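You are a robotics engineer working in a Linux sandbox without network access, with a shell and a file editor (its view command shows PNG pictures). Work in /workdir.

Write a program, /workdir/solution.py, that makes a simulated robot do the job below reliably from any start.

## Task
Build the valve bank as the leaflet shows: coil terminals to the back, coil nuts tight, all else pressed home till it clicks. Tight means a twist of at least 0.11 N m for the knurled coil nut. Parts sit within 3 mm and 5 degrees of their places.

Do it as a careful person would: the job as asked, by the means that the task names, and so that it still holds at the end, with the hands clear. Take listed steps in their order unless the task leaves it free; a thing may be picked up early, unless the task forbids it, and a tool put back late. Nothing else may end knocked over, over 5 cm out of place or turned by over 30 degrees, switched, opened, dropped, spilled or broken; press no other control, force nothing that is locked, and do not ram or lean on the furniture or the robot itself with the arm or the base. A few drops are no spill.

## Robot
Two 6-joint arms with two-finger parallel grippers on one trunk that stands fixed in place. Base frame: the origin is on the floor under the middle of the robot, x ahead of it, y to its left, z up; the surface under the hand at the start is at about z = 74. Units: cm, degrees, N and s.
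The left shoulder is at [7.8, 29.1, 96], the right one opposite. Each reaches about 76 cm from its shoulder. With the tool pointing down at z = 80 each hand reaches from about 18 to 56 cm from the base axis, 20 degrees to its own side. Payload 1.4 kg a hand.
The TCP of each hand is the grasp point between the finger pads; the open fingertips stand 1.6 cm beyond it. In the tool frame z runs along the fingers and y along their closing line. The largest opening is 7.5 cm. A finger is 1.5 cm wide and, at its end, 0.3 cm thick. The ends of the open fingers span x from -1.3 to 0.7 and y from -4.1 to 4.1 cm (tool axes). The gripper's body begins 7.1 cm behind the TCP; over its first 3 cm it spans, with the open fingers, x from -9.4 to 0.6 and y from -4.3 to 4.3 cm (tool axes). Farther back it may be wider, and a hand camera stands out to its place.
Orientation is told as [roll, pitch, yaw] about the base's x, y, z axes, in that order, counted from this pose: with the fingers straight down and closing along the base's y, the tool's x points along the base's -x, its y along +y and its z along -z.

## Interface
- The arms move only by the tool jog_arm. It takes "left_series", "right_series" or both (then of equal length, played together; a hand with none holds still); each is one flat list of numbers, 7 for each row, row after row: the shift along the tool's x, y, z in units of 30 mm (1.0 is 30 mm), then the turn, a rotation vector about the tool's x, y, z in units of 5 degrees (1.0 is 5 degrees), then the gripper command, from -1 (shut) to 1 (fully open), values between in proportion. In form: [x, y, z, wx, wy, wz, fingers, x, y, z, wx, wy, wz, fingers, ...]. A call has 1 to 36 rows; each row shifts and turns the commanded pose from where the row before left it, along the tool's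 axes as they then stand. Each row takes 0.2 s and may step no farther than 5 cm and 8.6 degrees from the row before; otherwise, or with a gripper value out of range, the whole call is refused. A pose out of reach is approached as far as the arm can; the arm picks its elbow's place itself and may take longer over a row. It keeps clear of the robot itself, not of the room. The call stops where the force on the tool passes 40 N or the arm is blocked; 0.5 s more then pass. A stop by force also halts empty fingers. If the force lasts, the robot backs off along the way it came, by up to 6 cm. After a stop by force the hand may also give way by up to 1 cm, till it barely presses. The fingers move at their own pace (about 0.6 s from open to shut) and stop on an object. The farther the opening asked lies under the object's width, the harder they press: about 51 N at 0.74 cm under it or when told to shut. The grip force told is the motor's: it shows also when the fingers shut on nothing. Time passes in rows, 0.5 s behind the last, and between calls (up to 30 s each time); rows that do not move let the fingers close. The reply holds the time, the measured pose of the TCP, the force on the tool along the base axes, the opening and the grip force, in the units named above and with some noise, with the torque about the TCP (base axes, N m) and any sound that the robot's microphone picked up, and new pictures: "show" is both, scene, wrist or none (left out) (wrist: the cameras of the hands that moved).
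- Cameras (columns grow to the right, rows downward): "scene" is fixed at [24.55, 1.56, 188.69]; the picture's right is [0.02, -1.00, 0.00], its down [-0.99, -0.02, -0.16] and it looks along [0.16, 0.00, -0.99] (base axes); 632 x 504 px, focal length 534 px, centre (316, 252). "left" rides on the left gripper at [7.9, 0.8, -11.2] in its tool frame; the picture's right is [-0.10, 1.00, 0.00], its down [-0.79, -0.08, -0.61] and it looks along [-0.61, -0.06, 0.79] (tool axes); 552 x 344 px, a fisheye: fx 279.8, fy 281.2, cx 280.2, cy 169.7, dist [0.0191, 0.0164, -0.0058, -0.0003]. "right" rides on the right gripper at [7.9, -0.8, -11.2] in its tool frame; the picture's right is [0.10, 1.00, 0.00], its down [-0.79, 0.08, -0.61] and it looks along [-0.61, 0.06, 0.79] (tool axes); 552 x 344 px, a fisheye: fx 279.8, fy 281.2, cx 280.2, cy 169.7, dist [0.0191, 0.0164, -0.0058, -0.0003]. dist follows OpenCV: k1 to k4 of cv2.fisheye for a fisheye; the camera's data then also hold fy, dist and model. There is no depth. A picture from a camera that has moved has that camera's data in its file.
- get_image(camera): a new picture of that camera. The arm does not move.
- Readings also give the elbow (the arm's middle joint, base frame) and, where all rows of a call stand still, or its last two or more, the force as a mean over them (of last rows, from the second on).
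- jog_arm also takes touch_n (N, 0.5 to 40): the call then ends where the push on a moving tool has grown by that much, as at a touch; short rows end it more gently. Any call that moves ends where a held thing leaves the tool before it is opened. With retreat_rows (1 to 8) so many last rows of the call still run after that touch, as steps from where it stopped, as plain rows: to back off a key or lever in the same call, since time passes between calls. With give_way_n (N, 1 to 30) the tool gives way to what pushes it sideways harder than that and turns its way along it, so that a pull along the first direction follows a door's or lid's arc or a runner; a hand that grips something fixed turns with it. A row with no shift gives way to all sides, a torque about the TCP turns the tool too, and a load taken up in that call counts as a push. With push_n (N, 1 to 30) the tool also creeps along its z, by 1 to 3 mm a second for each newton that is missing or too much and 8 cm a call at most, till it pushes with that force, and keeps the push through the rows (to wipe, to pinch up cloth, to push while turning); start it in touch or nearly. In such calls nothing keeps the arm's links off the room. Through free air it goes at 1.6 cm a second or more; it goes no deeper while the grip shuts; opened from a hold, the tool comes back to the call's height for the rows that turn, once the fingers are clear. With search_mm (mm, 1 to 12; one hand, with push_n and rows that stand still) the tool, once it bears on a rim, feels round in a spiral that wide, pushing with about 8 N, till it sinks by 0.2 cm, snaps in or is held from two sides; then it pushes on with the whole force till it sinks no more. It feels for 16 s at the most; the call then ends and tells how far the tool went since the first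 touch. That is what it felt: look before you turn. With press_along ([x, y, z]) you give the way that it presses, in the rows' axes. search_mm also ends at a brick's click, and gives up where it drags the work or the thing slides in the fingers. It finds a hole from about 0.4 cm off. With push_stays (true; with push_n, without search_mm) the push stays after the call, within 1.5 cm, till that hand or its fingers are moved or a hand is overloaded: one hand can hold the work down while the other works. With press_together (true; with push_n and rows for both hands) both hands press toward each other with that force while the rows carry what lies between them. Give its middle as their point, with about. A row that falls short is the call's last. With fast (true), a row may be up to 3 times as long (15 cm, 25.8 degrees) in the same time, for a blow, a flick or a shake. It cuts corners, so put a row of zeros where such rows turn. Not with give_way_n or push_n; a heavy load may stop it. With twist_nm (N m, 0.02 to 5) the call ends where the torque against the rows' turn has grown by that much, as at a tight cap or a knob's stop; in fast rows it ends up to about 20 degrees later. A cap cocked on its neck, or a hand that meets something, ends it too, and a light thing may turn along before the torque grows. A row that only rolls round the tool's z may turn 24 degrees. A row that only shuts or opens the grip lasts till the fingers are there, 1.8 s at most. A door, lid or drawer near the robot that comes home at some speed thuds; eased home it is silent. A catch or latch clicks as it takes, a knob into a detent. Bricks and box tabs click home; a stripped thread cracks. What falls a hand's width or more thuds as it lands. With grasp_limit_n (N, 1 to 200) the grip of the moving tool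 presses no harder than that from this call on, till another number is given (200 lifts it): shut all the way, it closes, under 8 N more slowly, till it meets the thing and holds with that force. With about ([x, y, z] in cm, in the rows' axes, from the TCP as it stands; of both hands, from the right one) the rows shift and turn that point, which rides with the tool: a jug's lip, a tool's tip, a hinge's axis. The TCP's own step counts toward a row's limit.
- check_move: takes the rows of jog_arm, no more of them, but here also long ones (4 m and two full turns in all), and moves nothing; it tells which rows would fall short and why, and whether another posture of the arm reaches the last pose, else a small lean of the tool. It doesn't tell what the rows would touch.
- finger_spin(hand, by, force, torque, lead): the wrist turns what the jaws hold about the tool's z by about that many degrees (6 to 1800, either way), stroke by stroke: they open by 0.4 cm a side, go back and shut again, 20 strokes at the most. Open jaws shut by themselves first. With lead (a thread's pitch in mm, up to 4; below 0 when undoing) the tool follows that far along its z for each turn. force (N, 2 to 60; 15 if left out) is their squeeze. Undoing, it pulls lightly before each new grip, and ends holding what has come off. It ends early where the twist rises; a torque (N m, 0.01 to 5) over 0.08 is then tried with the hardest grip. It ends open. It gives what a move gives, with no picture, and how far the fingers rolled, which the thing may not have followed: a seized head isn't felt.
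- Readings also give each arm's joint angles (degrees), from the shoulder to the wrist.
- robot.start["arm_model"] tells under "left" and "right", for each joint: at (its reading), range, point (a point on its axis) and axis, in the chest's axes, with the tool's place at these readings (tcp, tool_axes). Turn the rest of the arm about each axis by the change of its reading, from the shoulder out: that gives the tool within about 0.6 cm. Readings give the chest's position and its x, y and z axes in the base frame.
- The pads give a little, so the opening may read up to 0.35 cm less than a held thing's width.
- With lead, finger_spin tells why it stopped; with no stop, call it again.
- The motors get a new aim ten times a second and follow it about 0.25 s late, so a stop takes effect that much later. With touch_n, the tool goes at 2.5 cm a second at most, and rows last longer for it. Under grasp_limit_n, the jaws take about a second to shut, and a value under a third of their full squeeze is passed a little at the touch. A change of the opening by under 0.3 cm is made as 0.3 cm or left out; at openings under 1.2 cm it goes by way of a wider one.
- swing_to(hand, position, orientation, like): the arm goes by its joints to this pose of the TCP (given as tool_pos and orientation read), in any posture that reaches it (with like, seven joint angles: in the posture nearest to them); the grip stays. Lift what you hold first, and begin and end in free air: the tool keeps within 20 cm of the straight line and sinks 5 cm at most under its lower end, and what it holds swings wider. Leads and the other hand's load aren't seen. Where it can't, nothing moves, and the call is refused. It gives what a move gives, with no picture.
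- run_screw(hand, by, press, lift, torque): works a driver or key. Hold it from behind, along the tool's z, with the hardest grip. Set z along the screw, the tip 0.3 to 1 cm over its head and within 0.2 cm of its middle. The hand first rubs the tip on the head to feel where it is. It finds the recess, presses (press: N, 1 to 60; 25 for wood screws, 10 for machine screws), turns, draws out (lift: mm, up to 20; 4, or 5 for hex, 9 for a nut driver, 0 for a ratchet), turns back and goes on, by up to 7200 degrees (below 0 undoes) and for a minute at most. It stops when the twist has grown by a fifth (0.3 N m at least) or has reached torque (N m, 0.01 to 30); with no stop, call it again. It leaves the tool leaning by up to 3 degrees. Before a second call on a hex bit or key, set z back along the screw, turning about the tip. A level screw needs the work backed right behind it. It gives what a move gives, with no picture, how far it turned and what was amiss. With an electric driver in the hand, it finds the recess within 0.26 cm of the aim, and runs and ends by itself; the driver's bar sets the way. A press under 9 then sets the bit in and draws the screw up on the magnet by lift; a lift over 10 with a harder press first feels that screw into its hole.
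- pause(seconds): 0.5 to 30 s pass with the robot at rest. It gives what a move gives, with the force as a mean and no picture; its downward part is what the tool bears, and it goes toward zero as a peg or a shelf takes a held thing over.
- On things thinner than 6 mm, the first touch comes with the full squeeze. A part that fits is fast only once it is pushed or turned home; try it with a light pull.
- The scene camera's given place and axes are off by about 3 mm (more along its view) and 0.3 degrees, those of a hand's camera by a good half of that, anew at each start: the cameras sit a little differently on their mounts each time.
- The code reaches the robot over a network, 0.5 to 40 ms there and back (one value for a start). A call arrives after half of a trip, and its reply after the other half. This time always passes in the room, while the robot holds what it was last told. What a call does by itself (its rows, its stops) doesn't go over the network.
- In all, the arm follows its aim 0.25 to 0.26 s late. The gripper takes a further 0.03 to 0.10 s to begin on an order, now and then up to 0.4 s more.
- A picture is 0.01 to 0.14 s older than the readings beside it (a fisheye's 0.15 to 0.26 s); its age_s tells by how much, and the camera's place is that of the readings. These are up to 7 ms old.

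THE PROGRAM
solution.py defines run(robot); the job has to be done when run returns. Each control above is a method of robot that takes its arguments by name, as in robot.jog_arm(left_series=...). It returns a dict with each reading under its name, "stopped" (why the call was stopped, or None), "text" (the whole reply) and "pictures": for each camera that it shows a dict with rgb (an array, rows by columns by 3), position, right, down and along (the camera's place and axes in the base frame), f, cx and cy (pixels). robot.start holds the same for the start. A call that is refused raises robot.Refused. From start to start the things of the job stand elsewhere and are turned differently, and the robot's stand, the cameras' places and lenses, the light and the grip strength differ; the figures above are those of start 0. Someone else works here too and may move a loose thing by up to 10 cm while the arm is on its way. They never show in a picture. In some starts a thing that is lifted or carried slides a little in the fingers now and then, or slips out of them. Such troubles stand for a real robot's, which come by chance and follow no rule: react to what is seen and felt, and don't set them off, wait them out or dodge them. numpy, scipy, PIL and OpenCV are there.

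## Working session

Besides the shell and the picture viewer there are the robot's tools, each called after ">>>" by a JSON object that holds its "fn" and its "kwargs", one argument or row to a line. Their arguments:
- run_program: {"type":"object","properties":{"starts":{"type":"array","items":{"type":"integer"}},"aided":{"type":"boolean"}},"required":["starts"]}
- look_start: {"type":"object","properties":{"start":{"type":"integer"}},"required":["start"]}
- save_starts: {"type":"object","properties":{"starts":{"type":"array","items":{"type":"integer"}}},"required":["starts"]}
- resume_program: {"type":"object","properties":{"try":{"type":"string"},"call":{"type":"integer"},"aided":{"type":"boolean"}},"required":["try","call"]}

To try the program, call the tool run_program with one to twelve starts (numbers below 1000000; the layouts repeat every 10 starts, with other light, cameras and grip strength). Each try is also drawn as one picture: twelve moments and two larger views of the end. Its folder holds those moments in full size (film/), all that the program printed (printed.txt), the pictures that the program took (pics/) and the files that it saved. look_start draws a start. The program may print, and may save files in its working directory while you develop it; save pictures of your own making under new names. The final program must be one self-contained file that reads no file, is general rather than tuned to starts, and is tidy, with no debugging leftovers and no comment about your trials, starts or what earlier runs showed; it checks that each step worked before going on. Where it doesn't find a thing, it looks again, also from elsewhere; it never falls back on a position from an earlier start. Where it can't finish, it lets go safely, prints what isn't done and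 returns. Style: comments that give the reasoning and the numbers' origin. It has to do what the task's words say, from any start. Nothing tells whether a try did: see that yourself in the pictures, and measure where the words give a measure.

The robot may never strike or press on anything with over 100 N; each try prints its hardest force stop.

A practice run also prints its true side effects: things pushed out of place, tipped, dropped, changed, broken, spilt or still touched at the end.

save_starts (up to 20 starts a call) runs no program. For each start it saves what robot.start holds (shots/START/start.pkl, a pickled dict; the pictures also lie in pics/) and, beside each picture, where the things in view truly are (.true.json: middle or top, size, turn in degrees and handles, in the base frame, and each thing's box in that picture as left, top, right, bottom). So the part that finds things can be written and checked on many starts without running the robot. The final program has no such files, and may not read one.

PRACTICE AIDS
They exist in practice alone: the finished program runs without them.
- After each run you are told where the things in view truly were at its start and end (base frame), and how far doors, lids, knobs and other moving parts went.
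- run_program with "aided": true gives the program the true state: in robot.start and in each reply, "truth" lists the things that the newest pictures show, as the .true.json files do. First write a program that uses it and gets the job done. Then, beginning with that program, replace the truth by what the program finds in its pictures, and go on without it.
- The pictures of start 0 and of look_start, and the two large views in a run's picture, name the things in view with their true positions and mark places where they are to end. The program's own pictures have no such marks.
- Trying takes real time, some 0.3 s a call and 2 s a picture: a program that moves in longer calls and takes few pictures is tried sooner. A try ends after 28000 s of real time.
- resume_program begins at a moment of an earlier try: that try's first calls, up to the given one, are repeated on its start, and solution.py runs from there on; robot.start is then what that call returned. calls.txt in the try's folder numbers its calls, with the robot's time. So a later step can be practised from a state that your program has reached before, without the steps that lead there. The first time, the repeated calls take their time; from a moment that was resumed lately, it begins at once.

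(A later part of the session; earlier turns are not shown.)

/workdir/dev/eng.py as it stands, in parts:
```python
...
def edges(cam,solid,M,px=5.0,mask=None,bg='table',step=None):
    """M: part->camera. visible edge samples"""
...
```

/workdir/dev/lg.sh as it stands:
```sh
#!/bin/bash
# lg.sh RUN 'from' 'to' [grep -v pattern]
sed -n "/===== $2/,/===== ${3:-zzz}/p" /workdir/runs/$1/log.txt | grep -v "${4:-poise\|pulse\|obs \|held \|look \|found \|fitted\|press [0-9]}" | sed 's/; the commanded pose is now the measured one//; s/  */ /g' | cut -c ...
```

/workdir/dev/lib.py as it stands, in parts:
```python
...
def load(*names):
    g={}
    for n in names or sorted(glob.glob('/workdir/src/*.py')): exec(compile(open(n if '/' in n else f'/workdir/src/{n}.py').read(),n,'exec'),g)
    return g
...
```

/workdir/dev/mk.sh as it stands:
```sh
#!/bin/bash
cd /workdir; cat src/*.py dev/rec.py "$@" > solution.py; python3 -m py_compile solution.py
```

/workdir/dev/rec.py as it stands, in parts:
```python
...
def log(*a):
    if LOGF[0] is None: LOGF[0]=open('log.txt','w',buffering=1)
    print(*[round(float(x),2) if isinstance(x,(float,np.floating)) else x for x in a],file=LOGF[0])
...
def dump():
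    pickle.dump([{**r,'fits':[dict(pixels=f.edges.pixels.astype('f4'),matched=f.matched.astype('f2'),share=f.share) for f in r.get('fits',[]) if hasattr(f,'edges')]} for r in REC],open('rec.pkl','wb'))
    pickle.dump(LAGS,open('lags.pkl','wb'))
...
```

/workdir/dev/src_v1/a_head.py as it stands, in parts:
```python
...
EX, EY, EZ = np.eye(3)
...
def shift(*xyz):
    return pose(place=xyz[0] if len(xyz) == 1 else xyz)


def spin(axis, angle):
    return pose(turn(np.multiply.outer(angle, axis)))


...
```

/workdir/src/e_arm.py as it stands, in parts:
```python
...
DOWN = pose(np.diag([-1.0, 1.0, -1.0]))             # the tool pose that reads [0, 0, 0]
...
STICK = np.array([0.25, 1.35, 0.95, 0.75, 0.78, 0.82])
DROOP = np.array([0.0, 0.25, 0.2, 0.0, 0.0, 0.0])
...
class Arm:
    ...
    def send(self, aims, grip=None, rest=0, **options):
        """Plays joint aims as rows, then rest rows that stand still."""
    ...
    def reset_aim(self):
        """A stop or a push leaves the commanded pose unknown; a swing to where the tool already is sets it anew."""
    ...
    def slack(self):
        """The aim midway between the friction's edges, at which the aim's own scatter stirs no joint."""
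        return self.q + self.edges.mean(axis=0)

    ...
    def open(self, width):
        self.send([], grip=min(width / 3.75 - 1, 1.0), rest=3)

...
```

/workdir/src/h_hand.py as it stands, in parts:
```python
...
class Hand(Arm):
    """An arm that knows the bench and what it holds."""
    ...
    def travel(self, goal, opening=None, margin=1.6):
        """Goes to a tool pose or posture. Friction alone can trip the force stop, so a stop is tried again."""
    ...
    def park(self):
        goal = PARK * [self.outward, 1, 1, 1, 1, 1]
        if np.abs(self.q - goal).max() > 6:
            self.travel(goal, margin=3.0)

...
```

```bash
cd /workdir; cat src/c_see.py
```

```text
# ---------------------------------------------------------------- pictures

class Picture:
    """A picture and its camera (pinhole or fisheye)."""

    def __init__(self, data, camera=None):
        self.rgb = data["rgb"]
        axes = Rotation.from_matrix(np.column_stack([data["right"], data["down"], data["along"]]))
        self.pose = pose(axes.as_matrix(), data["position"]) if camera is None else camera
        self.focal = np.array([data["f"], data.get("fy", data["f"])])
        self.centre = np.array([data["cx"], data["cy"]]) - 0.5
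        self.bend = np.array(data["dist"]) if data.get("model") == "fisheye" else None
        self.blurred = {}

    def stretch(self, angle):
        return 1 + angle ** 2 * np.polyval(self.bend[::-1], angle ** 2)

    def pixels(self, points):
        """Pixels of points in the camera's frame."""
        if self.bend is None:
            return points[..., :2] / points[..., 2:] * self.focal + self.centre
        angle = np.arctan2(norm(points[..., :2]), points[..., 2])[..., None]
        return unit(points[..., :2]) * angle * self.stretch(angle) * self.focal + self.centre

    def project(self, points):
        return self.pixels(carry(inverse(self.pose), points))

    def rays(self, pixels):
        """Directions of pixels in the camera's frame."""
        flat = (np.asarray(pixels, float) - self.centre) / self.focal
        if self.bend is None:
            return unit(np.concatenate([flat, np.ones_like(flat[..., :1])], axis=-1))
        angle = radius = norm(flat)[..., None]
        for _ in range(4):
            angle = radius / self.stretch(angle)
        return np.concatenate([unit(flat) * np.sin(angle), np.cos(angle)], axis=-1)

    def on_level(self, pixels, z):
        way = self.rays(pixels) @ self.pose[:3, :3].T
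        return self.pose[:3, 3] + way * (z - self.pose[2, 3]) / way[..., 2:]

    def smooth(self, sigma):
        if sigma not in self.blurred:
            self.blurred[sigma] = cv2.GaussianBlur(self.rgb.astype(np.float32), (0, 0), sigma)
        return self.blurred[sigma]


def sample(image, pixels):
    """Interpolated values of an image at an array of pixels."""
    flat = pixels.reshape(-1, 2).astype(np.float32)
    grid = np.resize(flat, (len(flat) // 512 + 1, 512, 2))
    out = cv2.remap(image, grid[..., 0], grid[..., 1], cv2.INTER_LINEAR, borderMode=cv2.BORDER_REPLICATE)
    return out.reshape((-1,) + image.shape[2:])[:len(flat)].reshape(pixels.shape[:-1] + image.shape[2:])



class Edges:
    """The visible edges of some things in a picture: points, pixels, normals and expected changes of colour."""

    def __init__(self, picture, things, others, spacing):
        eye, points, ways = picture.pose[:3, 3], [], []
        for solid, place in things:
            local = carry(inverse(place), eye)
            p, w = solid.outline(local, spacing * norm(solid.points - local).min() / picture.focal[0])
            points.append(carry(place, p))
            ways.append(w @ place[:3, :3].T)
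        points, ways, scene = np.vstack(points), np.vstack(ways), things + others
        pixels = picture.project(points)
        keep = ((pixels > 4) & (pixels < np.array(picture.rgb.shape[1::-1]) - 5)).all(axis=1)
        self.in_frame = keep.sum()
        keep[keep] = trace(scene, eye, unit(points[keep] - eye))[0] > norm(points[keep] - eye) - 0.06
        points, pixels = points[keep], pixels[keep]
        normals = unit((picture.project(points + 0.01 * ways[keep]) - pixels)[:, ::-1] * [-1, 1])
        (far_a, a, face_a), (far_b, b, face_b), (_, before, _), (_, beyond, _) = [
            trace(scene, eye, picture.rays(pixels + k * normals) @ picture.pose[:3, :3].T) for k in (-1.3, 1.3, -4, 4)]
        change = COLOUR[b] - COLOUR[a]
        # Steel mirrors its surroundings and may look lighter or darker than what lies beside it.
        sure = (norm(change) > 0.45) & (((a != PAINT["steel"]) & (b != PAINT["steel"])) | (norm(change) > 1.7))
        crease = (face_a != face_b) | (np.abs(np.minimum(far_a, 999) - np.minimum(far_b, 999)) > 0.5)
        # An edge right beside something nearer, or a faint one beside a bold one, would be taken for that.
        keep = np.abs(np.minimum(far_a, far_b) - norm(points - eye)) < 0.7
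        keep &= sure | (((a != b) | crease) & (before == a) & (beyond == b))
        self.points, self.pixels, self.normals = points[keep], pixels[keep], normals[keep]
        self.sure, self.change = sure[keep], unit(change[keep])

    def response(self, steps):
        """How well colour steps (edges by places by RGB) match what each edge should show."""
        return np.where(self.sure[:, None], np.einsum("esc,ec->es", steps, self.change), 0.7 * norm(steps))

    def measure(self, picture, reach):
        """Pixels along each normal to the best matching edge within reach, and its strength from 0 to 1."""
        along = np.arange(-reach - 1, reach + 1.01, 0.5)
        lines = self.pixels[:, None] + along[:, None] * self.normals[:, None]
        aside = (self.normals[:, ::-1] * [-1, 1])[:, None]
        values = sum(sample(picture.smooth(0.6), lines + k * aside) for k in (-1, 0, 1)) / 3
        r = self.response((values[:, 4:] - values[:, :-4]) / (values.mean(axis=1, keepdims=True) + 25))
        peaks = (r[:, 1:-1] >= r[:, :-2]) & (r[:, 1:-1] > r[:, 2:])
        merit = peaks * np.sqrt(np.maximum(r[:, 1:-1], 0)) * np.exp(-0.75 * (along[3:-3] / reach) ** 2)
        best, edge = merit.argmax(axis=1) + 1, np.arange(len(r))
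        before, top, after = r[edge, best - 1], r[edge, best], r[edge, best + 1]
        offsets = along[best + 2] + 0.25 * (before - after) / np.minimum(before - 2 * top + after, -1e-6)
        strength = np.clip((top - 0.04) / 0.25, 0, 1) * (merit.max(axis=1) > 0)
        return np.where(strength > 0, offsets, 0), strength

    def vote(self, picture, reach):
        """As measure, but for the shift and turn of the whole outline that matches best."""
        logs = np.log(picture.smooth(1.5) + 25)
        slopes = [cv2.Sobel(logs, -1, 1, 0) / 8, cv2.Sobel(logs, -1, 0, 1) / 8]
        grid = np.arange(-reach, reach + 0.1, 2.0)
        shifts = np.stack(np.meshgrid(grid, grid), axis=-1).reshape(-1, 2)
        swirl = (self.pixels - self.pixels.mean(axis=0))[:, ::-1] * [-1, 1]
        best, turns = (-np.inf, None), int(0.07 * norm(swirl).mean() * min(1, reach / 30) / 3)
        for k in range(-turns, turns + 1):
            moves = shifts + (swirl * 3 * k / norm(swirl).mean())[:, None]
            steps = sum(sample(slopes[a], self.pixels[:, None] + moves) * self.normals[:, a, None, None] for a in (0, 1))
            votes = np.clip(self.response(steps), -0.1, 0.12) * np.where(self.sure, 1, 0.5)[:, None]
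            score = votes.mean(axis=0) * (1 - 0.15 * (norm(shifts) / reach) ** 2)
            if score.max() > best[0]:
                best = score.max(), moves[:, score.argmax()]
        return (best[1] * self.normals).sum(axis=1), np.ones(len(self.pixels))


def spread(*sigmas, axes=np.eye(3)):
    """Covariance of a pose that is known to so many cm and degrees along the given axes."""
    frame = np.kron(np.eye(2), axes[:3, :3])
    return frame @ np.diag(np.square(sigmas)) @ frame.T


class Fit:
    """Moves a rigid group of things about a centre until its edges match a picture.

    doubt is the covariance of that motion; reach is how many pixels off the first guess may be.
    Gives the motion, the weight of what was seen, and the share of the edges that matched.
    """

    def __init__(self, picture, things, others, centre, doubt, reach=10, spacing=4, guess=(0, 0, 0)):
        def motion(s):
            return moved(shift(centre), s) @ shift(-centre)

        step, prior, fine = np.r_[guess, 0.0, 0, 0], np.linalg.inv(doubt), [4, 2.5, 2]
        self.motion, self.weight, self.share, self.count = motion(step), np.zeros((6, 6)), 0.0, 0
        for stage, width in enumerate(([reach, 7] if reach > 20 else [reach] if reach > 4 else []) + fine):
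            voting = stage == 0 and reach > 4
            edges = Edges(picture, [(s, self.motion @ p) for s, p in things], others, spacing * (1 + voting * reach / 30))
            if len(edges.points) < 10:
                return
            offsets, strength = (edges.vote if voting else edges.measure)(picture, width)
            points, goal = carry(inverse(self.motion), edges.points), edges.pixels + offsets[:, None] * edges.normals
            for k in range(5):
                misses = np.array([((picture.project(carry(motion(step + d), points)) - goal) * edges.normals).sum(axis=1)
                                   for d in np.vstack([np.zeros(6), 1e-3 * np.eye(6)])])
                miss, slope = misses[0], (misses[1:] - misses[0]).T / 1e-3
                # Neighbouring points err alike, so each counts as if it were good to 1.5 px only.
                trust = strength / 2.25 / (1 + (miss / (99 if voting else max(0.6, width / 2 * 0.7 ** k))) ** 2) ** 2
                self.weight = slope.T @ (slope * trust[:, None])
                damping = np.diag([4, 4, 4, 1, 1, 1.0]) * voting
                step = step - np.linalg.solve(self.weight + prior + damping, slope.T @ (trust * miss) + prior @ step)
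            self.motion = motion(step)
        self.step, self.edges, self.matched = step, edges, strength * (np.abs(miss) < 1)
        self.share, self.count = self.matched.mean(), len(miss)


def lattice(centre, half, pitch):
    """Level grid of points, rows along x, reaching at least half cm each way."""
    steps = np.arange(-int(half / pitch), int(half / pitch) + 1) * pitch
    return np.stack(np.meshgrid(steps, steps, [0.0], indexing="ij"), axis=-1)[:, :, 0] + centre


def tone(logs):
    """Brightness, and two colour differences that shade hardly changes."""
    return logs.mean(axis=-1), np.stack([logs[..., 0] - logs[..., 1], logs[..., 2] - logs[..., 1]], axis=-1)


class Finder:
    """Finds things that rest on the bench by the colours that a picture shows against the known ones."""

    def __init__(self, picture, known, bench):
        self.picture, self.known, self.bench, self.eye = picture, known, bench, picture.pose[:3, 3]
        # The bare bench serves as the grey card for this picture's exposure and colour cast.
        spots = picture.on_level(lattice([picture.centre[0], picture.centre[1], 0], 310, 10)[..., :2], TABLE).reshape(-1, 3)
        spots = spots[self.in_view(spots) & bench(spots)]
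        spots = spots[np.isinf(trace(known, self.eye, unit(spots - self.eye))[0])]
        seen = sample(picture.smooth(1.0), picture.project(spots)) if len(spots) > 20 else [PAINTS["bench"][:3]]
        self.gain = np.float32(PAINTS["bench"][:3] / np.median(seen, axis=0))

    def in_view(self, points):
        pixels = self.picture.project(points)
        return ((pixels > 1) & (pixels < np.array(self.picture.rgb.shape[1::-1]) - 2)).all(axis=-1)

    def evidence(self, points, top):
        """Log odds, for each paint, that a point shows it rather than what is known to lie there."""
        seen = sample(self.picture.smooth(0.5), self.picture.project(points))
        light, hue = tone(np.log(seen * self.gain + 25))
        hue *= np.clip((235 - seen.min(axis=-1, keepdims=True)) / 20, 0, 1)          # burnt-out pixels have no hue
        likely = []
        for (*_, gloss), mean_light, mean_hue in zip(PAINTS.values(), *tone(COLOUR)):
            # Shade and sheen wash a colour out, but hardly shift it sideways.
            way, grain = unit(mean_hue + 1e-4), 0.01 + 2.5 / np.exp(mean_light)
            along, across = np.hypot(grain, 0.26 * norm(mean_hue)), np.hypot(grain, 0.08 * norm(mean_hue))
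            off = hue - mean_hue * np.clip(1 - 1.4 * (light - mean_light), 0.5, 1.05)[..., None]
            far = ((light - mean_light) / gloss) ** 2 + (off @ way / along) ** 2 + (off @ (way[::-1] * [1, -1]) / across) ** 2
            likely.append((1 + far / 6) ** -4.5 / (gloss * along * across) + 2.0)
        likely, rays = np.array(likely, np.float32), unit(points - self.eye)
        far, paint, _ = [a.reshape(light.shape) for a in trace(self.known, self.eye, rays.reshape(-1, 3))]
        # What is known may be a little off its place, or in shade.
        near = ndimage.maximum_filter(paint == np.arange(len(PAINTS))[:, None, None], (1, 3, 3))
        likely[0] = behind = np.maximum((likely * near).max(axis=0), 0.1 * likely.max(axis=0) * np.isfinite(far))
        odds = np.clip(np.log(likely / (0.9 * behind + 0.1 * likely[1:].mean(axis=0))), -3, 4)
        # A nut hardly differs from the bench but for its hole, which is darker than all of the ring round it.
        pitch = norm(points[0, 1] - points[0, 0])
        ring = np.abs(norm(lattice(0, 0.7 + pitch, pitch)) - 0.68) < pitch / 2
        dip = np.clip(ndimage.minimum_filter(light, footprint=ring) - light - 0.05, 0, 0.5)
        odds[PAINT["hole"]] += 30 * dip * ~near[[PAINT["hole"], PAINT["black"], PAINT["grey"]]].any(axis=0)
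        hidden = np.isfinite(far) & (self.eye[2] + np.minimum(far, 999) * rays[..., 2] > top) | near[PAINT["paper"]]
        foot = self.eye + rays * ((TABLE - self.eye[2]) / rays[..., 2:])
        return odds * (self.in_view(points) & ~hidden & self.bench(foot))

    def search(self, kind, around, reach, rests=None, yaws=None, level=TABLE):
        """The best pose within reach of a spot, with its score (log odds times cm²) and that score per cm²."""
        solid, best = kind.solid, (-np.inf, 0.0, None)
        pitch = min(solid.radius ** 0.7 / 7.5, 0.5)
        for k in range(len(kind.rests)) if rests is None else rests:
            rest = kind.rests[k]
            height = carry(rest, solid.points)[:, 2].max()
            centre = np.array([around[0], around[1], level + height / 2])
            tries = np.arange(0, 360, 7.5 if solid.radius > 2.5 else 15) if yaws is None else yaws
            poses = shift(around[0], around[1], level) @ spin(EZ, np.array(tries[:1] if kind.round and abs(rest[2, 2]) > 0.99 else tries, float)) @ rest
            tips = carry(poses, solid.points[::7]) - self.eye
            half = min(np.abs(self.eye + tips * (centre[2] - self.eye[2]) / tips[..., 2:] - centre).max() + 3 * pitch, 3 * solid.radius)
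            rays = unit(lattice(centre, half, pitch) - self.eye)
            size, back = len(rays), inverse(poses)
            far, paints, _ = solid.cast(np.repeat(carry(back, self.eye[None])[:, 0], size ** 2, axis=0),
                                        (rays.reshape(-1, 3) @ poses[:, :3, :3]).reshape(-1, 3))
            inside, paints = np.isfinite(far).reshape(-1, size, size), paints.reshape(-1, size, size)
            paints = np.where(inside, paints, np.where(ndimage.maximum_filter(inside, (1, 5, 5)), 0, -1))
            used = np.unique(paints[paints >= 0])
            odds = self.evidence(lattice(centre, half + reach, pitch), level + 0.8 * height)[used]
            shape, count = (fft.next_fast_len(odds.shape[1]),) * 2, odds.shape[1] - size + 1
            masks = (paints[:, None] == used[:, None, None]).astype(np.float32)
            # Small features (a hole, a label, a tube) tell the most, so they count more than their area.
            masks *= np.where(used > 0, np.clip(inside.sum() / masks.sum(axis=(0, 2, 3)) / 3, 1, 2.5), 1)[:, None, None]
            scores = fft.irfft2((fft.rfft2(odds.astype(np.float32), shape) * fft.rfft2(masks, shape).conj()).sum(axis=1), shape)
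            # An uncommon way of lying has to match clearly better than a common one.
            scores = scores[:, :count, :count] * pitch ** 2 * (1 if k < kind.usual or rests is not None else 0.7)
            yaw, i, j = np.unravel_index(scores.argmax(), scores.shape)
            if scores.max() > best[0]:
                offset = (np.array([i, j]) - (count - 1) / 2) * pitch
                best = scores.max(), scores.max() / max(inside[yaw].sum() * pitch ** 2, 1), shift(*offset, 0) @ poses[yaw]
        return best

    def seeds(self, kind, centre, reach):
        """The spots that are richest in a kind's most telling paint, best first."""
        points = lattice([centre[0], centre[1], TABLE + 1.2], reach, 0.3)
        odds = np.maximum(self.evidence(points, TABLE + 9)[PAINT[kind.paint]], 0)
        # Taking off the wider surroundings keeps patches of glare from ranking high.
        rich = np.subtract(*[ndimage.gaussian_filter(odds, kind.solid.radius * k) for k in (1.2, 4)])
        peaks = np.argwhere((rich == ndimage.maximum_filter(rich, 5)) & (rich > 0.05))
        return [points[i, j] for i, j in sorted(peaks, key=lambda p: -rich[tuple(p)])]
```

```bash
cd /workdir; ls runs | tail -12; for s in 0 3 5 6; do echo "--- $s"; grep -E "=====|SNAG" runs/015_start$s/log.txt | cut -c1-110; done
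```

```text
011_start1
011_start2
011_start3
012_start1
013_start1
013_start2
014_start1
014_start2
015_start0
015_start3
015_start5
015_start6
--- 0
===== blue valve 90.2 14.5 59
===== green valve 136.7 14.5 85
===== yellow valve 224.7 14.5 140
===== orange valve 241.5 385.3 221
===== plate 455.9 537.3 304
===== coil on the blue valve 588.7 638.4 350
===== coil on the green valve 691.0 647.9 377
===== coil on the yellow valve 735.9 647.9 403
===== coil on the orange valve 778.5 647.9 426
===== nut on the blue valve 825.6 647.9 451
SNAG nut on the blue valve the nut does not come tight
SNAG nut on the blue valve the nut does not come tight
SNAG nut on the blue valve the nut does not come tight
SNAG nut on the blue valve the nut does not come tight
SNAG nut on the blue valve the nut does not come tight
SNAG nut on the blue valve the nut does not come tight
===== nut on the green valve 1503.3 901.2 737
SNAG nut on the green valve the nut does not come tight
SNAG nut on the green valve the nut does not come tight
SNAG nut on the green valve the nut does not come tight
SNAG nut on the green valve the nut does not come tight
SNAG nut on the green valve the nut does not come tight
SNAG nut on the green valve the nut does not come tight
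===== nut on the yellow valve 2105.4 1788.9 987
===== nut on the orange valve 2105.4 2491.1 1147
===== stopper in the yellow valve 2105.4 2836.3 1299
===== stopper in the orange valve 2105.4 2896.1 1335
===== back silencer 2105.4 2982.9 1379
===== front silencer 2105.4 3065.7 1419
SNAG front silencer the part slipped out of the fingers
===== gauge 3209.2 3102.9 1491
SNAG gauge the part is not where it was
SNAG gauge the part is not where it was
SNAG gauge the arm was stopped on its way
SNAG gauge the arm was stopped on its way
SNAG gauge the part is not where it was
SNAG gauge the arm was stopped on its way
--- 3
===== blue valve 79.7 10.9 60
===== green valve 124.2 10.9 87
===== yellow valve 239.6 10.9 148
===== orange valve 399.9 515.5 295
===== plate 615.0 533.0 354
===== coil on the blue valve 664.1 754.6 422
===== coil on the green valve 809.4 763.8 449
===== coil on the yellow valve 848.2 763.8 470
===== coil on the orange valve 893.9 763.8 493
===== nut on the blue valve 937.7 763.8 517
SNAG nut on the blue valve the nut does not come tight
SNAG nut on the blue valve the nut does not come tight
SNAG nut on the blue valve the part is not on its seat
SNAG nut on the blue valve the part is not where it was
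===== nut on the green valve 1580.1 1008.1 788
SNAG nut on the green valve the nut does not come tight
===== nut on the yellow valve 2016.2 1725.2 980
SNAG nut on the yellow valve the part is not where it was
SNAG nut on the yellow valve no hand can take it
SNAG nut on the yellow valve no hand can take it
SNAG nut on the yellow valve no hand can take it
SNAG nut on the yellow valve no hand can take it
SNAG nut on the yellow valve no hand can take it
===== nut on the orange valve 2044.3 1725.2 1045
SNAG nut on the orange valve no hand can take it
SNAG nut on the orange valve no hand can take it
SNAG nut on the orange valve no hand can take it
SNAG nut on the orange valve no hand can take it
SNAG nut on the orange valve no hand can take it
SNAG nut on the orange valve no hand can take it
===== stopper in the yellow valve 2044.3 1725.2 1105
===== stopper in the orange valve 2044.3 2242.7 1151
===== back silencer 2044.3 2298.1 1182
SNAG back silencer the part is not where it was
===== front silencer 2044.3 2411.4 1235
===== gauge 2044.3 2497.3 1275
SNAG gauge the part does not find its seat
SNAG gauge the part sits askew in the fingers
SNAG gauge the part does not find its seat
===== nipple 2932.0 2642.4 1498
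SNAG nipple the arm was stopped
SNAG nipple the fingers missed the part
SNAG nipple the fingers missed the part
SNAG nipple the part sits askew in the fingers
--- 5
===== blue valve 6.1 10.8 33
===== green valve 95.5 10.8 76
SNAG green valve the fingers missed the part
===== yellow valve 236.9 10.8 165
===== orange valve 255.8 356.9 228
SNAG orange valve the arm was stopped
SNAG orange valve the fingers missed the part
SNAG orange valve the arm was stopped
===== plate 585.8 699.1 439
===== coil on the blue valve 585.8 744.5 460
===== coil on the green valve 836.2 753.5 507
===== coil on the yellow valve 900.9 753.5 544
===== coil on the orange valve 1005.6 753.5 606
===== nut on the blue valve 1116.8 753.5 664
SNAG nut on the blue valve the nut does not come tight
===== nut on the green valve 1553.2 1365.7 847
===== nut on the yellow valve 1563.6 1916.1 1011
===== nut on the orange valve 1563.6 2214.4 1143
===== stopper in the yellow valve 1563.6 2533.6 1286
===== stopper in the orange valve 2667.8 2588.0 1356
===== back silencer 2679.4 2819.2 1429
===== front silencer 2679.4 2868.8 1457
SNAG front silencer the part does not find its seat
SNAG front silencer the part does not go home
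SNAG front silencer the part does not go home
SNAG front silencer the part does not go home
SNAG front silencer the part does not go home
SNAG front silencer the part does not go home
===== gauge 2679.4 3474.7 1737
SNAG gauge the fingers missed the part
SNAG gauge the part is not where it was
SNAG gauge no hand can take it
SNAG gauge no hand can take it
SNAG gauge no hand can take it
SNAG gauge the part is not where it was
--- 6
SNAG clearing the way the part is not where it was
===== blue valve 6.3 76.2 77
===== green valve 6.3 136.3 104
===== yellow valve 221.4 273.4 172
===== orange valve 342.7 394.8 236
===== plate 450.0 499.2 299
===== coil on the blue valve 555.5 600.5 346
===== coil on the green valve 555.5 648.0 369
===== coil on the yellow valve 718.6 658.5 404
===== coil on the orange valve 761.1 842.1 468
SNAG coil on the orange valve no hand can take it
SNAG coil on the orange valve no hand can take it
SNAG coil on the orange valve no hand can take it
SNAG coil on the orange valve no hand can take it
SNAG coil on the orange valve no hand can take it
SNAG coil on the orange valve no hand can take it
===== nut on the blue valve 761.1 852.0 523
SNAG nut on the blue valve the nut does not come tight
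SNAG nut on the blue valve the nut does not come tight
SNAG nut on the blue valve the nut does not come tight
SNAG nut on the blue valve the nut does not come tight
SNAG nut on the blue valve the nut does not come tight
SNAG nut on the blue valve the nut does not come tight
===== nut on the green valve 761.1 1372.4 738
SNAG nut on the green valve the part is not where it was
SNAG nut on the green valve the nut does not come tight
SNAG nut on the green valve the part is not on its seat
SNAG nut on the green valve the fingers missed the part
SNAG nut on the green valve the part is not on its seat
SNAG nut on the green valve the part does not find its seat
===== nut on the yellow valve 761.1 2029.7 1131
SNAG nut on the yellow valve the nut does not come tight
SNAG nut on the yellow valve the nut does not come tight
SNAG nut on the yellow valve the nut does not come tight
SNAG nut on the yellow valve the part is not on its seat
SNAG nut on the yellow valve no hand can take it
SNAG nut on the yellow valve no hand can take it
===== nut on the orange valve 761.1 2427.9 1340
===== stopper in the yellow valve 761.1 2427.9 1340
===== stopper in the orange valve 761.1 2531.2 1375
===== back silencer 761.1 2616.0 1416
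SNAG back silencer the fingers missed the part
SNAG back silencer the part sits askew in the fingers
SNAG back silencer the part does not find its seat
===== front silencer 761.1 2952.0 1592
SNAG front silencer the part does not find its seat
SNAG front silencer the part does not find its seat
SNAG front silencer the part does not find its seat
SNAG front silencer the part does not find its seat
SNAG front silencer the part does not find its seat
SNAG front silencer the part does not find its seat
```

```bash
cd /workdir; dev/lg.sh 015_start0 'nut on the blue' 'nut on the green' | head -50; echo ......; dev/lg.sh 015_start5 'nut on the yellow' 'nut on the orange' | head -40
```

```text
===== nut on the blue valve 825.6 647.9 451
 pick nut R [ 58.99 -19.25 74.61] lean 40.0 yaw 30.0 w 2.05 $ 1.7 4.9 True False
 find nut 1.94 [-0.31 -0.15 0. ] 0
 pick nut R [ 58.72 -19.41 74.61] lean 40.0 yaw 29.76 w 2.05 $ 1.7 4.9 True False
 touch True 0.04 -0.22
 grasp nut width 1.95 2.05 50.8 [-0.08 0.06 0.21 -0.15 -0.15 -0.01]
 entry 3 [ 0.14 0.14 1.1 0.64 -0.76 0.39]
 pressed nut on the blue valve False [ 0.03 0.12 0.72 0.15 -1.01 75.44]
 off nut on the blue valve [-0. -0.01 0.52 0.31 0.3 -0.01] [([50.9, 7.7, 84.2], 99.0, 0)]
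 stroke 6.77 165.0 20.0 60.0
 stroke 0.57 [0.11 0.1 0.44] turned 0.0 z 0.44 3.86 0 [([50.9, 7.7, 84.2], 99.0, 0)]
 stroke 0.57 [ 0.05 -0.05 0.69] turned 0.0 z 0.69 3.86 0 [([50.9, 7.7, 84.2], 99.0, 0)]
 stroke 0.57 [0.09 0.11 0.42] turned 0.0 z 0.42 3.86 0 [([50.9, 7.7, 84.2], 99.0, 0)]
SNAG nut on the blue valve the nut does not come tight
 off nut on the blue valve [ 0.01 0. 0.51 -0.05 -0. 0. ] [([50.9, 7.7, 84.2], 99.0, 0)]
 stroke 6.74 165.0 20.0 60.0
 stroke 0.57 [ 0.04 0.17 -0.26] turned 163.92 z -0.45 1.99 0 [([50.9, 7.5, 84.1], -65.0, 1)]
 stroke 0.51 [-0.25 0.32 -0.44] turned 0.0 z -0.44 3.78 0 [([50.9, 7.5, 84.1], -65.0, 1)]
 stroke 0.51 [-0.03 0.15 0.12] turned 163.98 z -0.02 1.99 0 [([50.9, 7.6, 84.1], 129.0, 1)]
 stroke 0.45 [-0.27 0.35 -0.57] turned 0.0 z -0.57 3.78 0 [([50.9, 7.6, 84.1], 128.0, 1)]
 stroke 0.45 [0. 0.32 0.2 ] turned 163.2 z 0.03 2.03 0 [([50.9, 7.6, 84.0], -36.0, 1)]
 stroke 0.4 [-0.03 0.22 -0.34] turned 0.0 z -0.34 3.82 0 [([50.9, 7.7, 84.0], -37.0, 1)]
 stroke 0.4 [ 0.03 0.31 -0.16] turned 163.23 z -0.6 1.99 0 [([50.9, 7.7, 84.0], 164.0, 1)]
 stroke 0.34 [-0.03 0.22 -0.72] turned 0.0 z -0.72 3.78 0 [([50.9, 7.6, 83.9], 164.0, 0)]
 stroke 0.34 [-0.21 0.2 -0.48] turned 0.0 z -0.48 3.78 0 [([50.9, 7.6, 83.9], 164.0, 0)]
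 stroke 0.34 [ 0.1 0.3 -0.38] turned 0.0 z -0.38 3.78 0 [([50.9, 7.6, 83.9], 164.0, 0)]
SNAG nut on the blue valve the nut does not come tight
 off nut on the blue valve [-0. 0.01 0.29 -0.14 -0.14 -0. ] [([50.9, 7.6, 83.9], 164.0, 0)]
 stroke 6.73 165.0 20.0 60.0
 stroke 0.34 [-0.34 0.55 -0.47] turned 0.0 z -0.47 3.86 0 [([50.9, 7.6, 83.9], 164.0, 0)]
 stroke 0.34 [-0.35 0.38 -0.47] turned 0.0 z -0.47 3.86 0 [([50.9, 7.6, 83.9], 164.0, 0)]
 stroke 0.34 [-0.15 0.19 -0.65] turned 0.0 z -0.65 3.86 0 [([50.9, 7.6, 83.9], 164.0, 0)]
SNAG nut on the blue valve the nut does not come tight
 off nut on the blue valve [-0.01 0. 0.32 -0.26 -0.53 0. ] [([50.9, 7.6, 83.9], 164.0, 0)]
 stroke 6.73 165.0 20.0 60.0
 stroke 0.34 [-0.2 0.19 -0.56] turned 0.0 z -0.56 3.86 0 [([50.9, 7.6, 83.9], 164.0, 0)]
 stroke 0.34 [-0.13 0.38 -0.38] turned 0.0 z -0.38 3.86 0 [([50.9, 7.6, 83.9], 164.0, 0)]
 stroke 0.34 [-0.01 0.33 -0.52] turned 0.0 z -0.52 3.86 0 [([50.9, 7.6, 83.9], 164.0, 0)]
SNAG nut on the blue valve the nut does not come tight
 off nut on the blue valve [ 0.03 0. 0.26 0.01 0.29 -0. ] [([50.9, 7.6, 83.9], 164.0, 0)]
 stroke 6.73 165.0 20.0 60.0
 stroke 0.34 [-0.07 0.07 -0.24] turned 162.98 z -0.5 2.03 0 [([50.9, 7.7, 83.9], 1.0, 0)]
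 stroke 0.28 [-0.07 0.24 -0.29] turned 164.0 z -0.45 1.99 0 [([50.9, 7.6, 83.8], -165.0, 0)]
 stroke 0.23 [-0.05 0.19 -0.34] turned 0.0 z -0.34 3.78 0 [([50.9, 7.6, 83.8], -166.0, 0)]
 stroke 0.23 [-0.03 0.18 0.03] turned 163.32 z -0.31 1.99 0 [([50.9, 7.6, 83.8], 31.0, 1)]
 stroke 0.17 [-0.09 0.26 -0.15] turned 162.94 z -0.39 2.03 0 [([50.9, 7.6, 83.7], -134.0, 0)]
 stroke 0.11 [0.11 0.26 0.02] turned 163.02 z -0.22 1.99 0 [([50.9, 7.6, 83.7], 62.0, 0)]
 stroke 0.06 [-0.12 0.34 -0.47] turned 0.0 z -0.47 3.78 0 [([50.9, 7.6, 83.7], 61.0, 0)]
 stroke 0.06 [-0.03 0.35 -0.42] turned 0.0 z -0.42 3.78 0 [([50.9, 7.6, 83.7], 61.0, 0)]
 stroke 0.06 [-0.06 0.23 -0.51] turned 0.0 z -0.51 3.78 0 [([50.9, 7.6, 83.6], 61.0, 0)]
......
===== nut on the yellow valve 1563.6 1916.1 1011
 pick nut R [ 63.81 -36.5 74.61] lean 30.0 yaw 15.0 w 2.05 $ 0.44 3.09 True False
 find nut 2.27 [-0.77 -0.31 -0. ] 0
 pick nut R [ 63.4 -36.66 74.61] lean 30.0 yaw 16.77 w 2.05 $ 0.44 3.09 True False
 touch True 0.09 -0.23
 grasp nut width 1.96 2.05 59.9 [ 0.02 -0.1 0.3 0.16 -0.14 0.08]
 entry 3 [-0.01 -0.02 0.35 0.42 -0.41 -0.46]
 pressed nut on the yellow valve False [ 0.04 -0.05 0.58 0.1 -1.34 74.58]
 off nut on the yellow valve [ 0.01 -0. 0.52 0.28 0.28 0. ] [([50.9, -7.0, 84.2], 31.0, 0)]
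 stroke 7.12 165.0 20.0 105.0
 stroke 0.57 [-0. 0.12 0.09] turned 162.74 z 0.02 1.99 0 [([50.9, -7.1, 84.1], -132.0, 0)]
 stroke 0.51 [-0. 0.19 0.38] turned 163.31 z 0.18 1.99 0 [([50.9, -7.1, 84.1], 64.0, 0)]
 stroke 0.45 [-0.05 0.09 0.26] turned 162.62 z 0.12 1.99 0 [([50.9, -7.1, 84.0], -101.0, 0)]
 stroke 0.4 [-0.05 0.11 0.12] turned 162.61 z -0.04 1.99 0 [([50.9, -7.1, 83.9], 96.0, 0)]
 stroke 0.34 [-0.12 0.05 0.16] turned 163.78 z 0.02 1.99 0 [([50.9, -7.1, 83.9], -69.0, 1)]
 stroke 0.28 [-0.17 0.19 0.17] turned 162.48 z -0.0 1.99 0 [([50.9, -7.1, 83.8], 126.0, 0)]
 stroke 0.23 [-0.14 0.09 0.31] turned 162.67 z 0.04 1.99 0 [([50.9, -7.1, 83.8], -37.0, 0)]
 stroke 0.17 [-0.25 -0.01 -0.05] turned 162.65 z -0.14 1.99 0 [([50.9, -7.0, 83.7], 159.0, 0)]
 stroke 0.11 [-0.24 0.08 0.25] turned 162.58 z 0.21 1.99 0 [([50.9, -7.1, 83.7], -4.0, 0)]
 stroke 0.06 [-0.26 -0. -0.32] turned 0.0 z -0.32 3.81 0 [([50.9, -7.1, 83.7], -4.0, 0)]
 stroke 0.06 [-0. 0.09 0.34] turned 162.08 z 0.28 1.99 0 [([50.9, -7.1, 83.6], -166.0, 0)]
 !! ['stopped in row 4 (right hand): the torque grew by the amount asked']
 stroke 0.0 [-0.27 0.03 -0.09] turned 15.01 z -0.06 1.93 1 [([50.9, -7.1, 83.6], 179.0, 0)]
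 !! ['stopped in row 3 (right hand): the torque grew by the amount asked']
 stroke 0 [-0.11 0.16 -0.22] turned 2.94 z -0.21 1.93 2 [([50.9, -7.1, 83.6], 176.0, 0)]
 off nut on the yellow valve [-0. -0.02 -0.07 1.1 0.24 0.01] [([50.9, -7.1, 83.6], 176.0, 0)]
===== nut on the orange valve 1563.6 2214.4 1143
```

```bash
cd /workdir; dev/lg.sh 015_start0 'nut on the blue' 'nut on the green' 'obs \|held \|found \|fitted' | sed -n '45,110p'
```

```text
 look 106 screw 918.0
 poise 0.77 [ 0.06 -0.07 0. -0.11 -0.31 -0.18] [ 0.02 -0.22 -0.84 0.25 0.03 0.08]
 stroke 0.57 [ 0.05 -0.05 0.69] turned 0.0 z 0.69 3.86 0 [([50.9, 7.7, 84.2], 99.0, 0)]
 look 107 screw 924.0
 poise 0.03 [-0.06 0. 0. 0.33 0.5 -0.17] [ 0.01 -0.19 -0.85 0.43 0.04 -0.01]
 poise 0.83 [-0.1 -0.09 0. 0.03 -0.07 0.17] [-0.15 0. -1.9 1.46 0.1 0.52]
 stroke 0.57 [0.09 0.11 0.42] turned 0.0 z 0.42 3.86 0 [([50.9, 7.7, 84.2], 99.0, 0)]
SNAG nut on the blue valve the nut does not come tight
 look 108 survey
 look 109 check nut on the blue valve 950.4
 off nut on the blue valve [ 0.01 0. 0.51 -0.05 -0. 0. ] [([50.9, 7.7, 84.2], 99.0, 0)]
 stroke 6.74 165.0 20.0 60.0
 look 110 screw 958.2
 poise 1.76 [-0.43 -0.42 0. 0.17 0.64 -0.44] [-0.12 0.03 -0.84 0.29 0.06 0.01]
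 poise 0.59 [-0.23 -0.36 0. -0.07 0.11 -0.28] [-0.69 1.51 -2.11 1.65 -0.07 -0.16]
 pulse [ 0.08 -1.17 0. ] [ 0.25 -0.11 0.01 0.02 -1.21 0.06] [1.4 1.1 1.25 2.07 1.48 0.96]
 poise 0.63 [-0.13 -0.21 0. 0.99 -0.47 -0.47] [-0.26 0.01 -0.76 0.27 0.07 -0.05]
 pulse [ 0. -0.63 0.07] [ 0.07 0.01 -0.02 -0.03 -0.5 0.17] [1.4 1.17 1.25 2.07 1.48 0.91]
 poise 0.62 [-0.09 -0.12 0. 1.42 -0.72 -0.37] [-0.08 -0.11 -0.73 0.24 -0.09 -0.09]
 stroke 0.57 [ 0.04 0.17 -0.26] turned 163.92 z -0.45 1.99 0 [([50.9, 7.5, 84.1], -65.0, 1)]
 look 111 screw 980.9
 poise 0.57 [ 0.24 -0.64 0. -0.2 -0.3 -0.12] [-0.15 -0.01 -2.06 0.41 0.04 0.55]
 pulse [-1.06 -1.23 -0.07] [ 0.07 0.02 0.29 -1.74 -1.24 0.01] [1.02 1.16 1.29 2.07 1.48 0.91]
 poise 0.39 [-0.19 -0.01 0. 1.69 0.51 -0.15] [-0.09 -0.06 -1.06 0.9 0.06 -0.14]
 pulse [ 0.34 -0.23 0.23] [ 0.01 -0. 0.11 0.41 -0.05 0.16] [1.02 1.26 1.29 2.03 1.48 0.95]
 poise 0.34 [ 0.01 -0.12 0. 1.48 0.05 -0.02] [-0.03 -0.03 -0.88 0.15 -0.15 0.02]
 stroke 0.51 [-0.25 0.32 -0.44] turned 0.0 z -0.44 3.78 0 [([50.9, 7.5, 84.1], -65.0, 1)]
 look 112 screw 990.1
 poise 1.1 [-0.29 -0.32 0. 0.22 0.43 -0.49] [-0.21 -0.06 -0.67 0.02 -0.05 -0.13]
 pulse [ 0.23 -1.15 0.12] [ 0.03 0.03 0.01 0.26 -1.19 0.02] [1.02 1.24 1.29 2.02 1.48 1. ]
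 poise 1.03 [-0.01 -0.06 0. 1.14 -0.35 -0.47] [-0.04 -0.07 -0.78 0.18 0.08 0.04]
 stroke 0.51 [-0.03 0.15 0.12] turned 163.98 z -0.02 1.99 0 [([50.9, 7.6, 84.1], 129.0, 1)]
 look 113 screw 1011.1
 poise 1.18 [-0.17 -0.36 0. -0.2 0.24 -0.31] [-0.12 0.03 -0.65 0.13 0.04 0.02]
 poise 0.73 [-0.03 -0.21 0. 0.04 0.08 -0.16] [-0.53 2.38 -3.05 2.05 -0.9 -0.05]
 pulse [-0.16 -0.55 0. ] [ 0.11 0. 0.93 -0.98 -0.7 -0. ] [0.7 1.16 1.29 2.02 1.48 1. ]
 poise 0.29 [-0.05 -0.05 0. 0.93 0.23 -0.26] [-0.14 0.05 -1.7 1.03 0.2 -0.07]
 stroke 0.45 [-0.27 0.35 -0.57] turned 0.0 z -0.57 3.78 0 [([50.9, 7.6, 84.1], 128.0, 1)]
 look 114 screw 1020.6
 poise 0.95 [-0.25 -0.16 0. 0.22 0.37 -0.29] [-0.08 0.07 -0.65 0.21 -0.15 -0.07]
 pulse [ 0.32 -0.72 0.1 ] [ 0.08 -0.01 0.06 0.25 -0.6 0.01] [0.7 1.22 1.29 2.05 1.48 1.05]
 poise 0.9 [-0.08 -0.11 0. 0.61 -0.15 -0.35] [-0.11 0.06 -0.83 0.28 -0.08 0.02]
 stroke 0.45 [0. 0.32 0.2 ] turned 163.2 z 0.03 2.03 0 [([50.9, 7.6, 84.0], -36.0, 1)]
 look 115 screw 1041.2
 poise 0.33 [ 0.1 -0.31 0. 0.14 0.1 0.67] [-0.2 0.17 -2.18 0.84 0.06 0.21]
 pulse [-0.49 -0.6 -0. ] [ 0.12 0.06 0.95 -1.24 -0.66 -0.02] [0.7 1.19 1.29 2.05 1.48 1.05]
 poise -0.16 [-0.03 -0.11 0. 1.11 0.5 0.56] [-0.14 0.05 -1.73 0.96 0.1 -0.16]
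 poise 0.68 [ 0. -0.19 0. -0.05 0.2 -0. ] [-0.45 2.7 -3.4 2.27 0.84 -1.3 ]
 pulse [-0.18 -0.45 0. ] [ 0.18 -0.01 1.19 -0.71 -0.39 0.04] [0.7 1.23 1.29 2.05 1.48 1.05]
 poise 0.14 [ 0.09 -0.28 0. 0.37 0.15 -0.14] [-0.22 0.16 -1.96 0.74 -0.03 -0.22]
 poise 0.28 [ 0.04 -0.21 0. 0.09 0.37 -0.14] [-0.49 2.76 -4.25 2.88 0.85 -1.22]
 pulse [-0.29 -0.46 0. ] [ 0.17 0. 0.79 -0.81 -0.31 0.08] [0.7 1.31 1.29 2.05 1.48 1.05]
 poise -0.09 [-0.04 -0.23 0. 0.57 0.6 -0.23] [-0.22 0.2 -1.56 0.74 -0.12 -0.26]
 poise 0.44 [-0.08 -0.16 0. 0.09 0.46 -0.31] [-0.51 2.65 -3.5 2.53 0.81 -1.03]
 pulse [-0. -0.5 0.08] [ 0.13 -0.06 0.84 -0.37 -0.39 0.12] [0.7 1.38 1.29 2.05 1.48 1.03]
 poise 0.1 [ 0.05 -0.22 0. 0.4 0.23 -0.32] [-0.18 0.29 -1.62 0.58 -0.08 -0.23]
 pulse [-0.32 -0.45 0.06] [ 0.12 0.02 0.59 -0.92 -0.62 0.15] [0.7 1.29 1.29 2.05 1.48 0.98]
 poise -0.2 [-0.07 -0.05 0. 1.23 0.46 -0.29] [-0.17 0.22 -1.36 0.82 0.2 -0.27]
 stroke 0.4 [-0.03 0.22 -0.34] turned 0.0 z -0.34 3.82 0 [([50.9, 7.7, 84.0], -37.0, 1)]
 look 116 screw 1055.8
 poise 0.61 [-0.2 -0.27 0. -0.07 0.5 -0.59] [-0.2 0.29 -0.73 0.09 -0.02 -0.26]
 pulse [ 0.1 -0.93 0.09] [ 0.02 0.01 0.79 -0. -1.1 0.13] [0.7 1.19 1.29 2.11 1.48 0.96]
 poise 0.21 [ 0.22 -0.12 0. 0.7 -0.35 -0.48] [-0.07 0.23 -1.56 0.32 0.2 -0.22]
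 pulse [-0.53 0. 0. ] [ 0.04 0.01 0.48 -1.03 -0.01 -0.03] [0.7 1.19 1.29 2.11 1.48 0.96]
 poise -0.0 [-0.05 -0.01 0. 1.11 0.34 -0.54] [-0.09 0.23 -1.25 0.71 0.04 -0.15]
 poise 0.27 [ 0.09 -0.2 0. -0.09 0.08 0.2 ] [-0.47 2.55 -3.57 2.32 0.84 0.55]
```

```bash
cd /workdir; cat > dev/t1.py <<'E'
import pickle,sys,numpy as np
np.set_printoptions(precision=2,suppress=True,linewidth=200)
R=pickle.load(open(f'runs/{sys.argv[1]}/rec.pkl','rb'))
for i,r in enumerate(R[:int(sys.argv[3])]):
    if r['side']==sys.argv[2] and i%2==0: print(i,r['tag'][:22],round(r['t']),r['aim']-r['q'])
E
python3 dev/t1.py 015_start0 left 135; head -c 1500 runs/015_start0/calls.txt; grep -n swing runs/015_start0/calls.txt | head -20 | cut -c1-120
```

```text
2  42 [-0.05 -0.26 -0.32  0.19 -0.1   0.2 ]
4 pick coil 57 [ 0.03  0.01 -0.18  0.47  0.04 -0.  ]
6 pick coil 75 [-0.02 -0.12 -0.36 -0.02  0.01 -0.01]
8 pick blue valve 101 [ 0.08 -0.08 -0.23  0.19 -0.06  0.01]
10 pick blue valve 113 [-0.03 -0.14 -0.28 -0.02 -0.    0.04]
12 insert blue valve 125 [ 0.01 -0.15 -0.24 -0.07 -0.02  0.  ]
14 pick green valve 151 [ 0.07 -0.14 -0.28  0.37  0.05  0.03]
16 pick green valve 160 [-0.01 -0.17 -0.29 -0.04 -0.    0.  ]
18 pick green valve 185 [ 0.01 -0.11 -0.29  0.71 -0.04 -0.01]
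20 pick green valve 197 [-0.04 -0.27 -0.28  0.02  0.03 -0.09]
22 insert green valve 210 [ 0.   -0.29 -0.28  0.01  0.   -0.03]
24 check green valve 225 [-0.   -0.41 -0.36 -0.3  -0.01 -0.03]
42 pick orange valve 414 [-0.03 -0.1  -0.4   0.38 -0.11  0.03]
44 pick orange valve 428 [ 0.   -0.12 -0.48  0.11  0.   -0.03]
56 pick plate 556 [-0.21 -0.05 -0.43  0.31  0.15 -0.03]
58 pick plate 567 [-0.1  -0.11 -0.45  0.1   0.08 -0.03]
68 pick coil 658 [ 0.08 -0.08 -0.44  0.41  0.13 -0.31]
70 insert coil on the blu 674 [-0.03 -0.13 -0.58  0.27  0.05 -0.05]
72 insert coil on the blu 680 [ 0.02 -0.11 -0.52  0.25  0.02  0.02]
74 pick coil 698 [-0.12 -0.05 -0.74  0.87  0.04 -0.07]
76 pick coil 709 [ 0.01 -0.11 -0.73  0.37  0.04  0.02]
78 insert coil on the gre 719 [ 0.08 -0.04 -0.76  0.35 -0.02 -0.06]
80 insert coil on the gre 725 [ 0.02 -0.12 -0.77  0.39  0.05 -0.03]
82 pick coil 742 [ 0.02 -0.03 -0.82  0.73  0.03 -0.05]
84 pick coil 752 [-0.01 -0.14 -0.69  0.29  0.04 -0.01]
86 insert coil on the yel 764 [ 0.   -0.09 -0.86  0.26  0.03  0.02]
88 check coil on the yell 778 [-0.05 -0.15 -0.86 -0.05  0.05  0.01]
90 pick coil 788 [ 0.05 -0.13 -0.64  0.82  0.31 -0.27]
92 insert coil on the ora 804 [-0.16 -0.1  -1.05  0.39 -0.1   0.06]
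94 insert coil on the ora 812 [-0.   -0.15 -0.78  0.2   0.02  0.09]
96 check coil on the oran 826 [ 0.01 -0.25 -0.79  0.21  0.    0.02]
106 screw 918 [ 0.02 -0.22 -0.84  0.25  0.03  0.08]
110 screw 958 [-0.12  0.03 -0.84  0.29  0.06  0.01]
112 screw 990 [-0.21 -0.06 -0.67  0.02 -0.05 -0.13]
114 screw 1021 [-0.08  0.07 -0.65  0.21 -0.15 -0.07]
116 screw 1056 [-0.2   0.29 -0.73  0.09 -0.02 -0.26]
118 screw 1098 [-0.26  0.39 -0.7   0.25  0.   -0.29]
122 screw 1149 [-0.18  0.47 -0.78  0.32  0.04 -0.3 ]
124 screw 1172 [-0.15  0.39 -0.79  0.17  0.04 -0.24]
126 check nut on the blue  1204 [-0.2   0.42 -0.93  0.32  0.12 -0.22]
128 screw 1225 [-0.14  0.37 -1.17  0.36  0.05 -0.2 ]
132 screw 1276 [-0.25  0.49 -1.12  0.5   0.09 -0.31]
134 screw 1325 [-0.22  0.36 -1.34  0.53  0.    0.23]
1 0.8 s swing_to
2 1.5 s swing_to
3 2.4 s jog_arm
4 9.3 s jog_arm
5 10.1 s jog_arm
6 14.5 s jog_arm
7 14.5 s get_image
8 28.4 s jog_arm
9 35.6 s jog_arm
10 36.6 s jog_arm
11 37.9 s jog_arm
12 41.3 s jog_arm
13 42.2 s jog_arm
14 43.3 s jog_arm
15 49.4 s jog_arm
16 50.4 s jog_arm
17 51.4 s jog_arm
18 56.4 s jog_arm
19 57.3 s jog_arm
20 59.2 s jog_arm
21 60.2 s jog_arm
22 61.8 s jog_arm
23 63.2 s jog_arm
24 64.1 s jog_arm
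25 65.9 s jog_arm
26 66.8 s jog_arm
27 67.8 s jog_arm
28 69.1 s jog_arm
29 70.1 s jog_arm
30 71.9 s jog_arm
31 72.6 s jog_arm
32 74.0 s jog_arm
33 74.9 s jog_arm
34 77.4 s jog_arm
35 84.0 s jog_arm
36 84.9 s jog_arm
37 86.5 s jog_arm
38 88.1 s jog_arm
39 88.8 s jog_arm
40 90.2 s jog_arm
41 95.1 s jog_arm
42 99.6 s jog_arm
43 100.6 s jog_arm
44 102.4 s jog_arm
45 103.3 s jog_arm
46 104.3 s jog_arm
47 106.1 s jog_arm
48 107.0 s jog_arm
49 108.0 s jog_arm
50 108.9 s jog_arm
51 110.3 s jog_arm
52 111.0 s jog_arm
53 112.3 s jog_arm
54 113.3 s jog_arm
55 115.8 s jog_arm
56 119.6 s jog_arm
57 120.5 s jog_arm
58 122.4 s jog_arm
59 123.3 s jog_arm
60 124.3 s jog_arm
61 125.2 s jog_arm
62 127.2 s jog_arm
63 128.2 s jog_arm
64 129.1 s jog_arm
65 130.1 s jog_arm
66 131.0 s jog_arm
67 132.0 s jog_arm
68 132.7 s jog_arm
69 134.2 s jog_arm
70 135.6 s jog_arm
71 136.7 s jog_arm
72 146.3 s jog_arm
73 150.1 s jog_arm
74 151.0 s jog_arm
75 152.3 s jog_arm
76 153.3 s jog_arm
77 154.3 s jog_arm
78 155.8 s jog_arm
79 157.4 s jog_arm
80 158.1 s jog_arm
81 159.5 s jog_arm
82 160.4 s j1:1 0.8 s swing_to
2:2 1.5 s swing_to
1529:1529 2472.8 s swing_to
1539:1539 2486.7 s swing_to
1739:1739 2820.7 s swing_to
1749:1749 2832.1 s swing_to
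1782:1782 2878.7 s swing_to
1784:1784 2881.5 s swing_to
1786:1786 2884.5 s swing_to
1788:1788 2887.7 s swing_to
1790:1790 2891.9 s swing_to
1839:1839 2972.7 s swing_to
1841:1841 2975.7 s swing_to
1843:1843 2978.7 s swing_to
1894:1894 3058.5 s swing_to
1896:1896 3061.3 s swing_to
1915:1915 3093.5 s swing_to
1945:1945 3149.9 s swing_to
1947:1947 3152.7 s swing_to
1949:1949 3155.7 s swing_to
```

```bash
cd /workdir; cat > dev/e20.py <<'E'

def run(robot):
    rng=np.random.default_rng(1)
    hands=[Hand(robot,s) for s in ('left','right')]
    for h in hands: h.reset_aim()
    out=[]
    for hi,h in enumerate(hands):
        hands[1-hi].park()
        spot=np.array([50.9,7.7*h.outward,95.0])
        tool=shift(spot)@spin(EZ,-20*h.outward)@DOWN@spin(EY,-20)
        h.travel(tool); h.reset_aim()
        q0=h.q.copy()
        for j,lo,hi_ in ((1,1.2,3.4),(2,0.8,2.8),(0,0.2,1.2)):
            for n in range(40):
                sg=1 if (h.q[j]-q0[j]+rng.normal()*0.4)<0 else -1
                kick=np.zeros(6); kick[j]=sg*rng.uniform(lo,hi_)
                hold=n%2
                b=h.q.copy(); s=h.slack()
                st=np.zeros(6); st[j]=sg*max(abs(kick[j])-lo*1.3,0)*0.5
                h.send([s+kick]+[s+kick]*hold+[s+st])
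                out.append((h.side,j,hold,kick[j],h.q-b,h.edges.copy()))
                if n%10==9: h.reset_aim()
        # drift test: many travels between two poses without a reset
        for n in range(8):
            h.edges=np.array([-STICK,STICK])-DROOP
            h.travel(shift(-15,25*h.outward,-5)@tool@spin(EZ,40)); h.edges=np.array([-STICK,STICK])-DROOP
            h.travel(tool); h.send([],rest=2)
            log('drift',h.side,n,h.aim-h.q)
        h.reset_aim()
        for n in range(8):
            h.edges=np.array([-STICK,STICK])-DROOP
            h.travel(shift(-15,25*h.outward,-5)@tool@spin(EZ,40)); h.edges=np.array([-STICK,STICK])-DROOP
            b=h.q.copy(); t=h.reply['time']; h.reset_aim(); log('   reset moved',h.q-b,h.reply['time']-t)
            h.travel(tool); h.send([],rest=2)
            log('reset',h.side,n,h.aim-h.q)
    pickle.dump(out,open('out.pkl','wb'))
E
dev/mk.sh dev/e20.py
```

```text
(no output)
```

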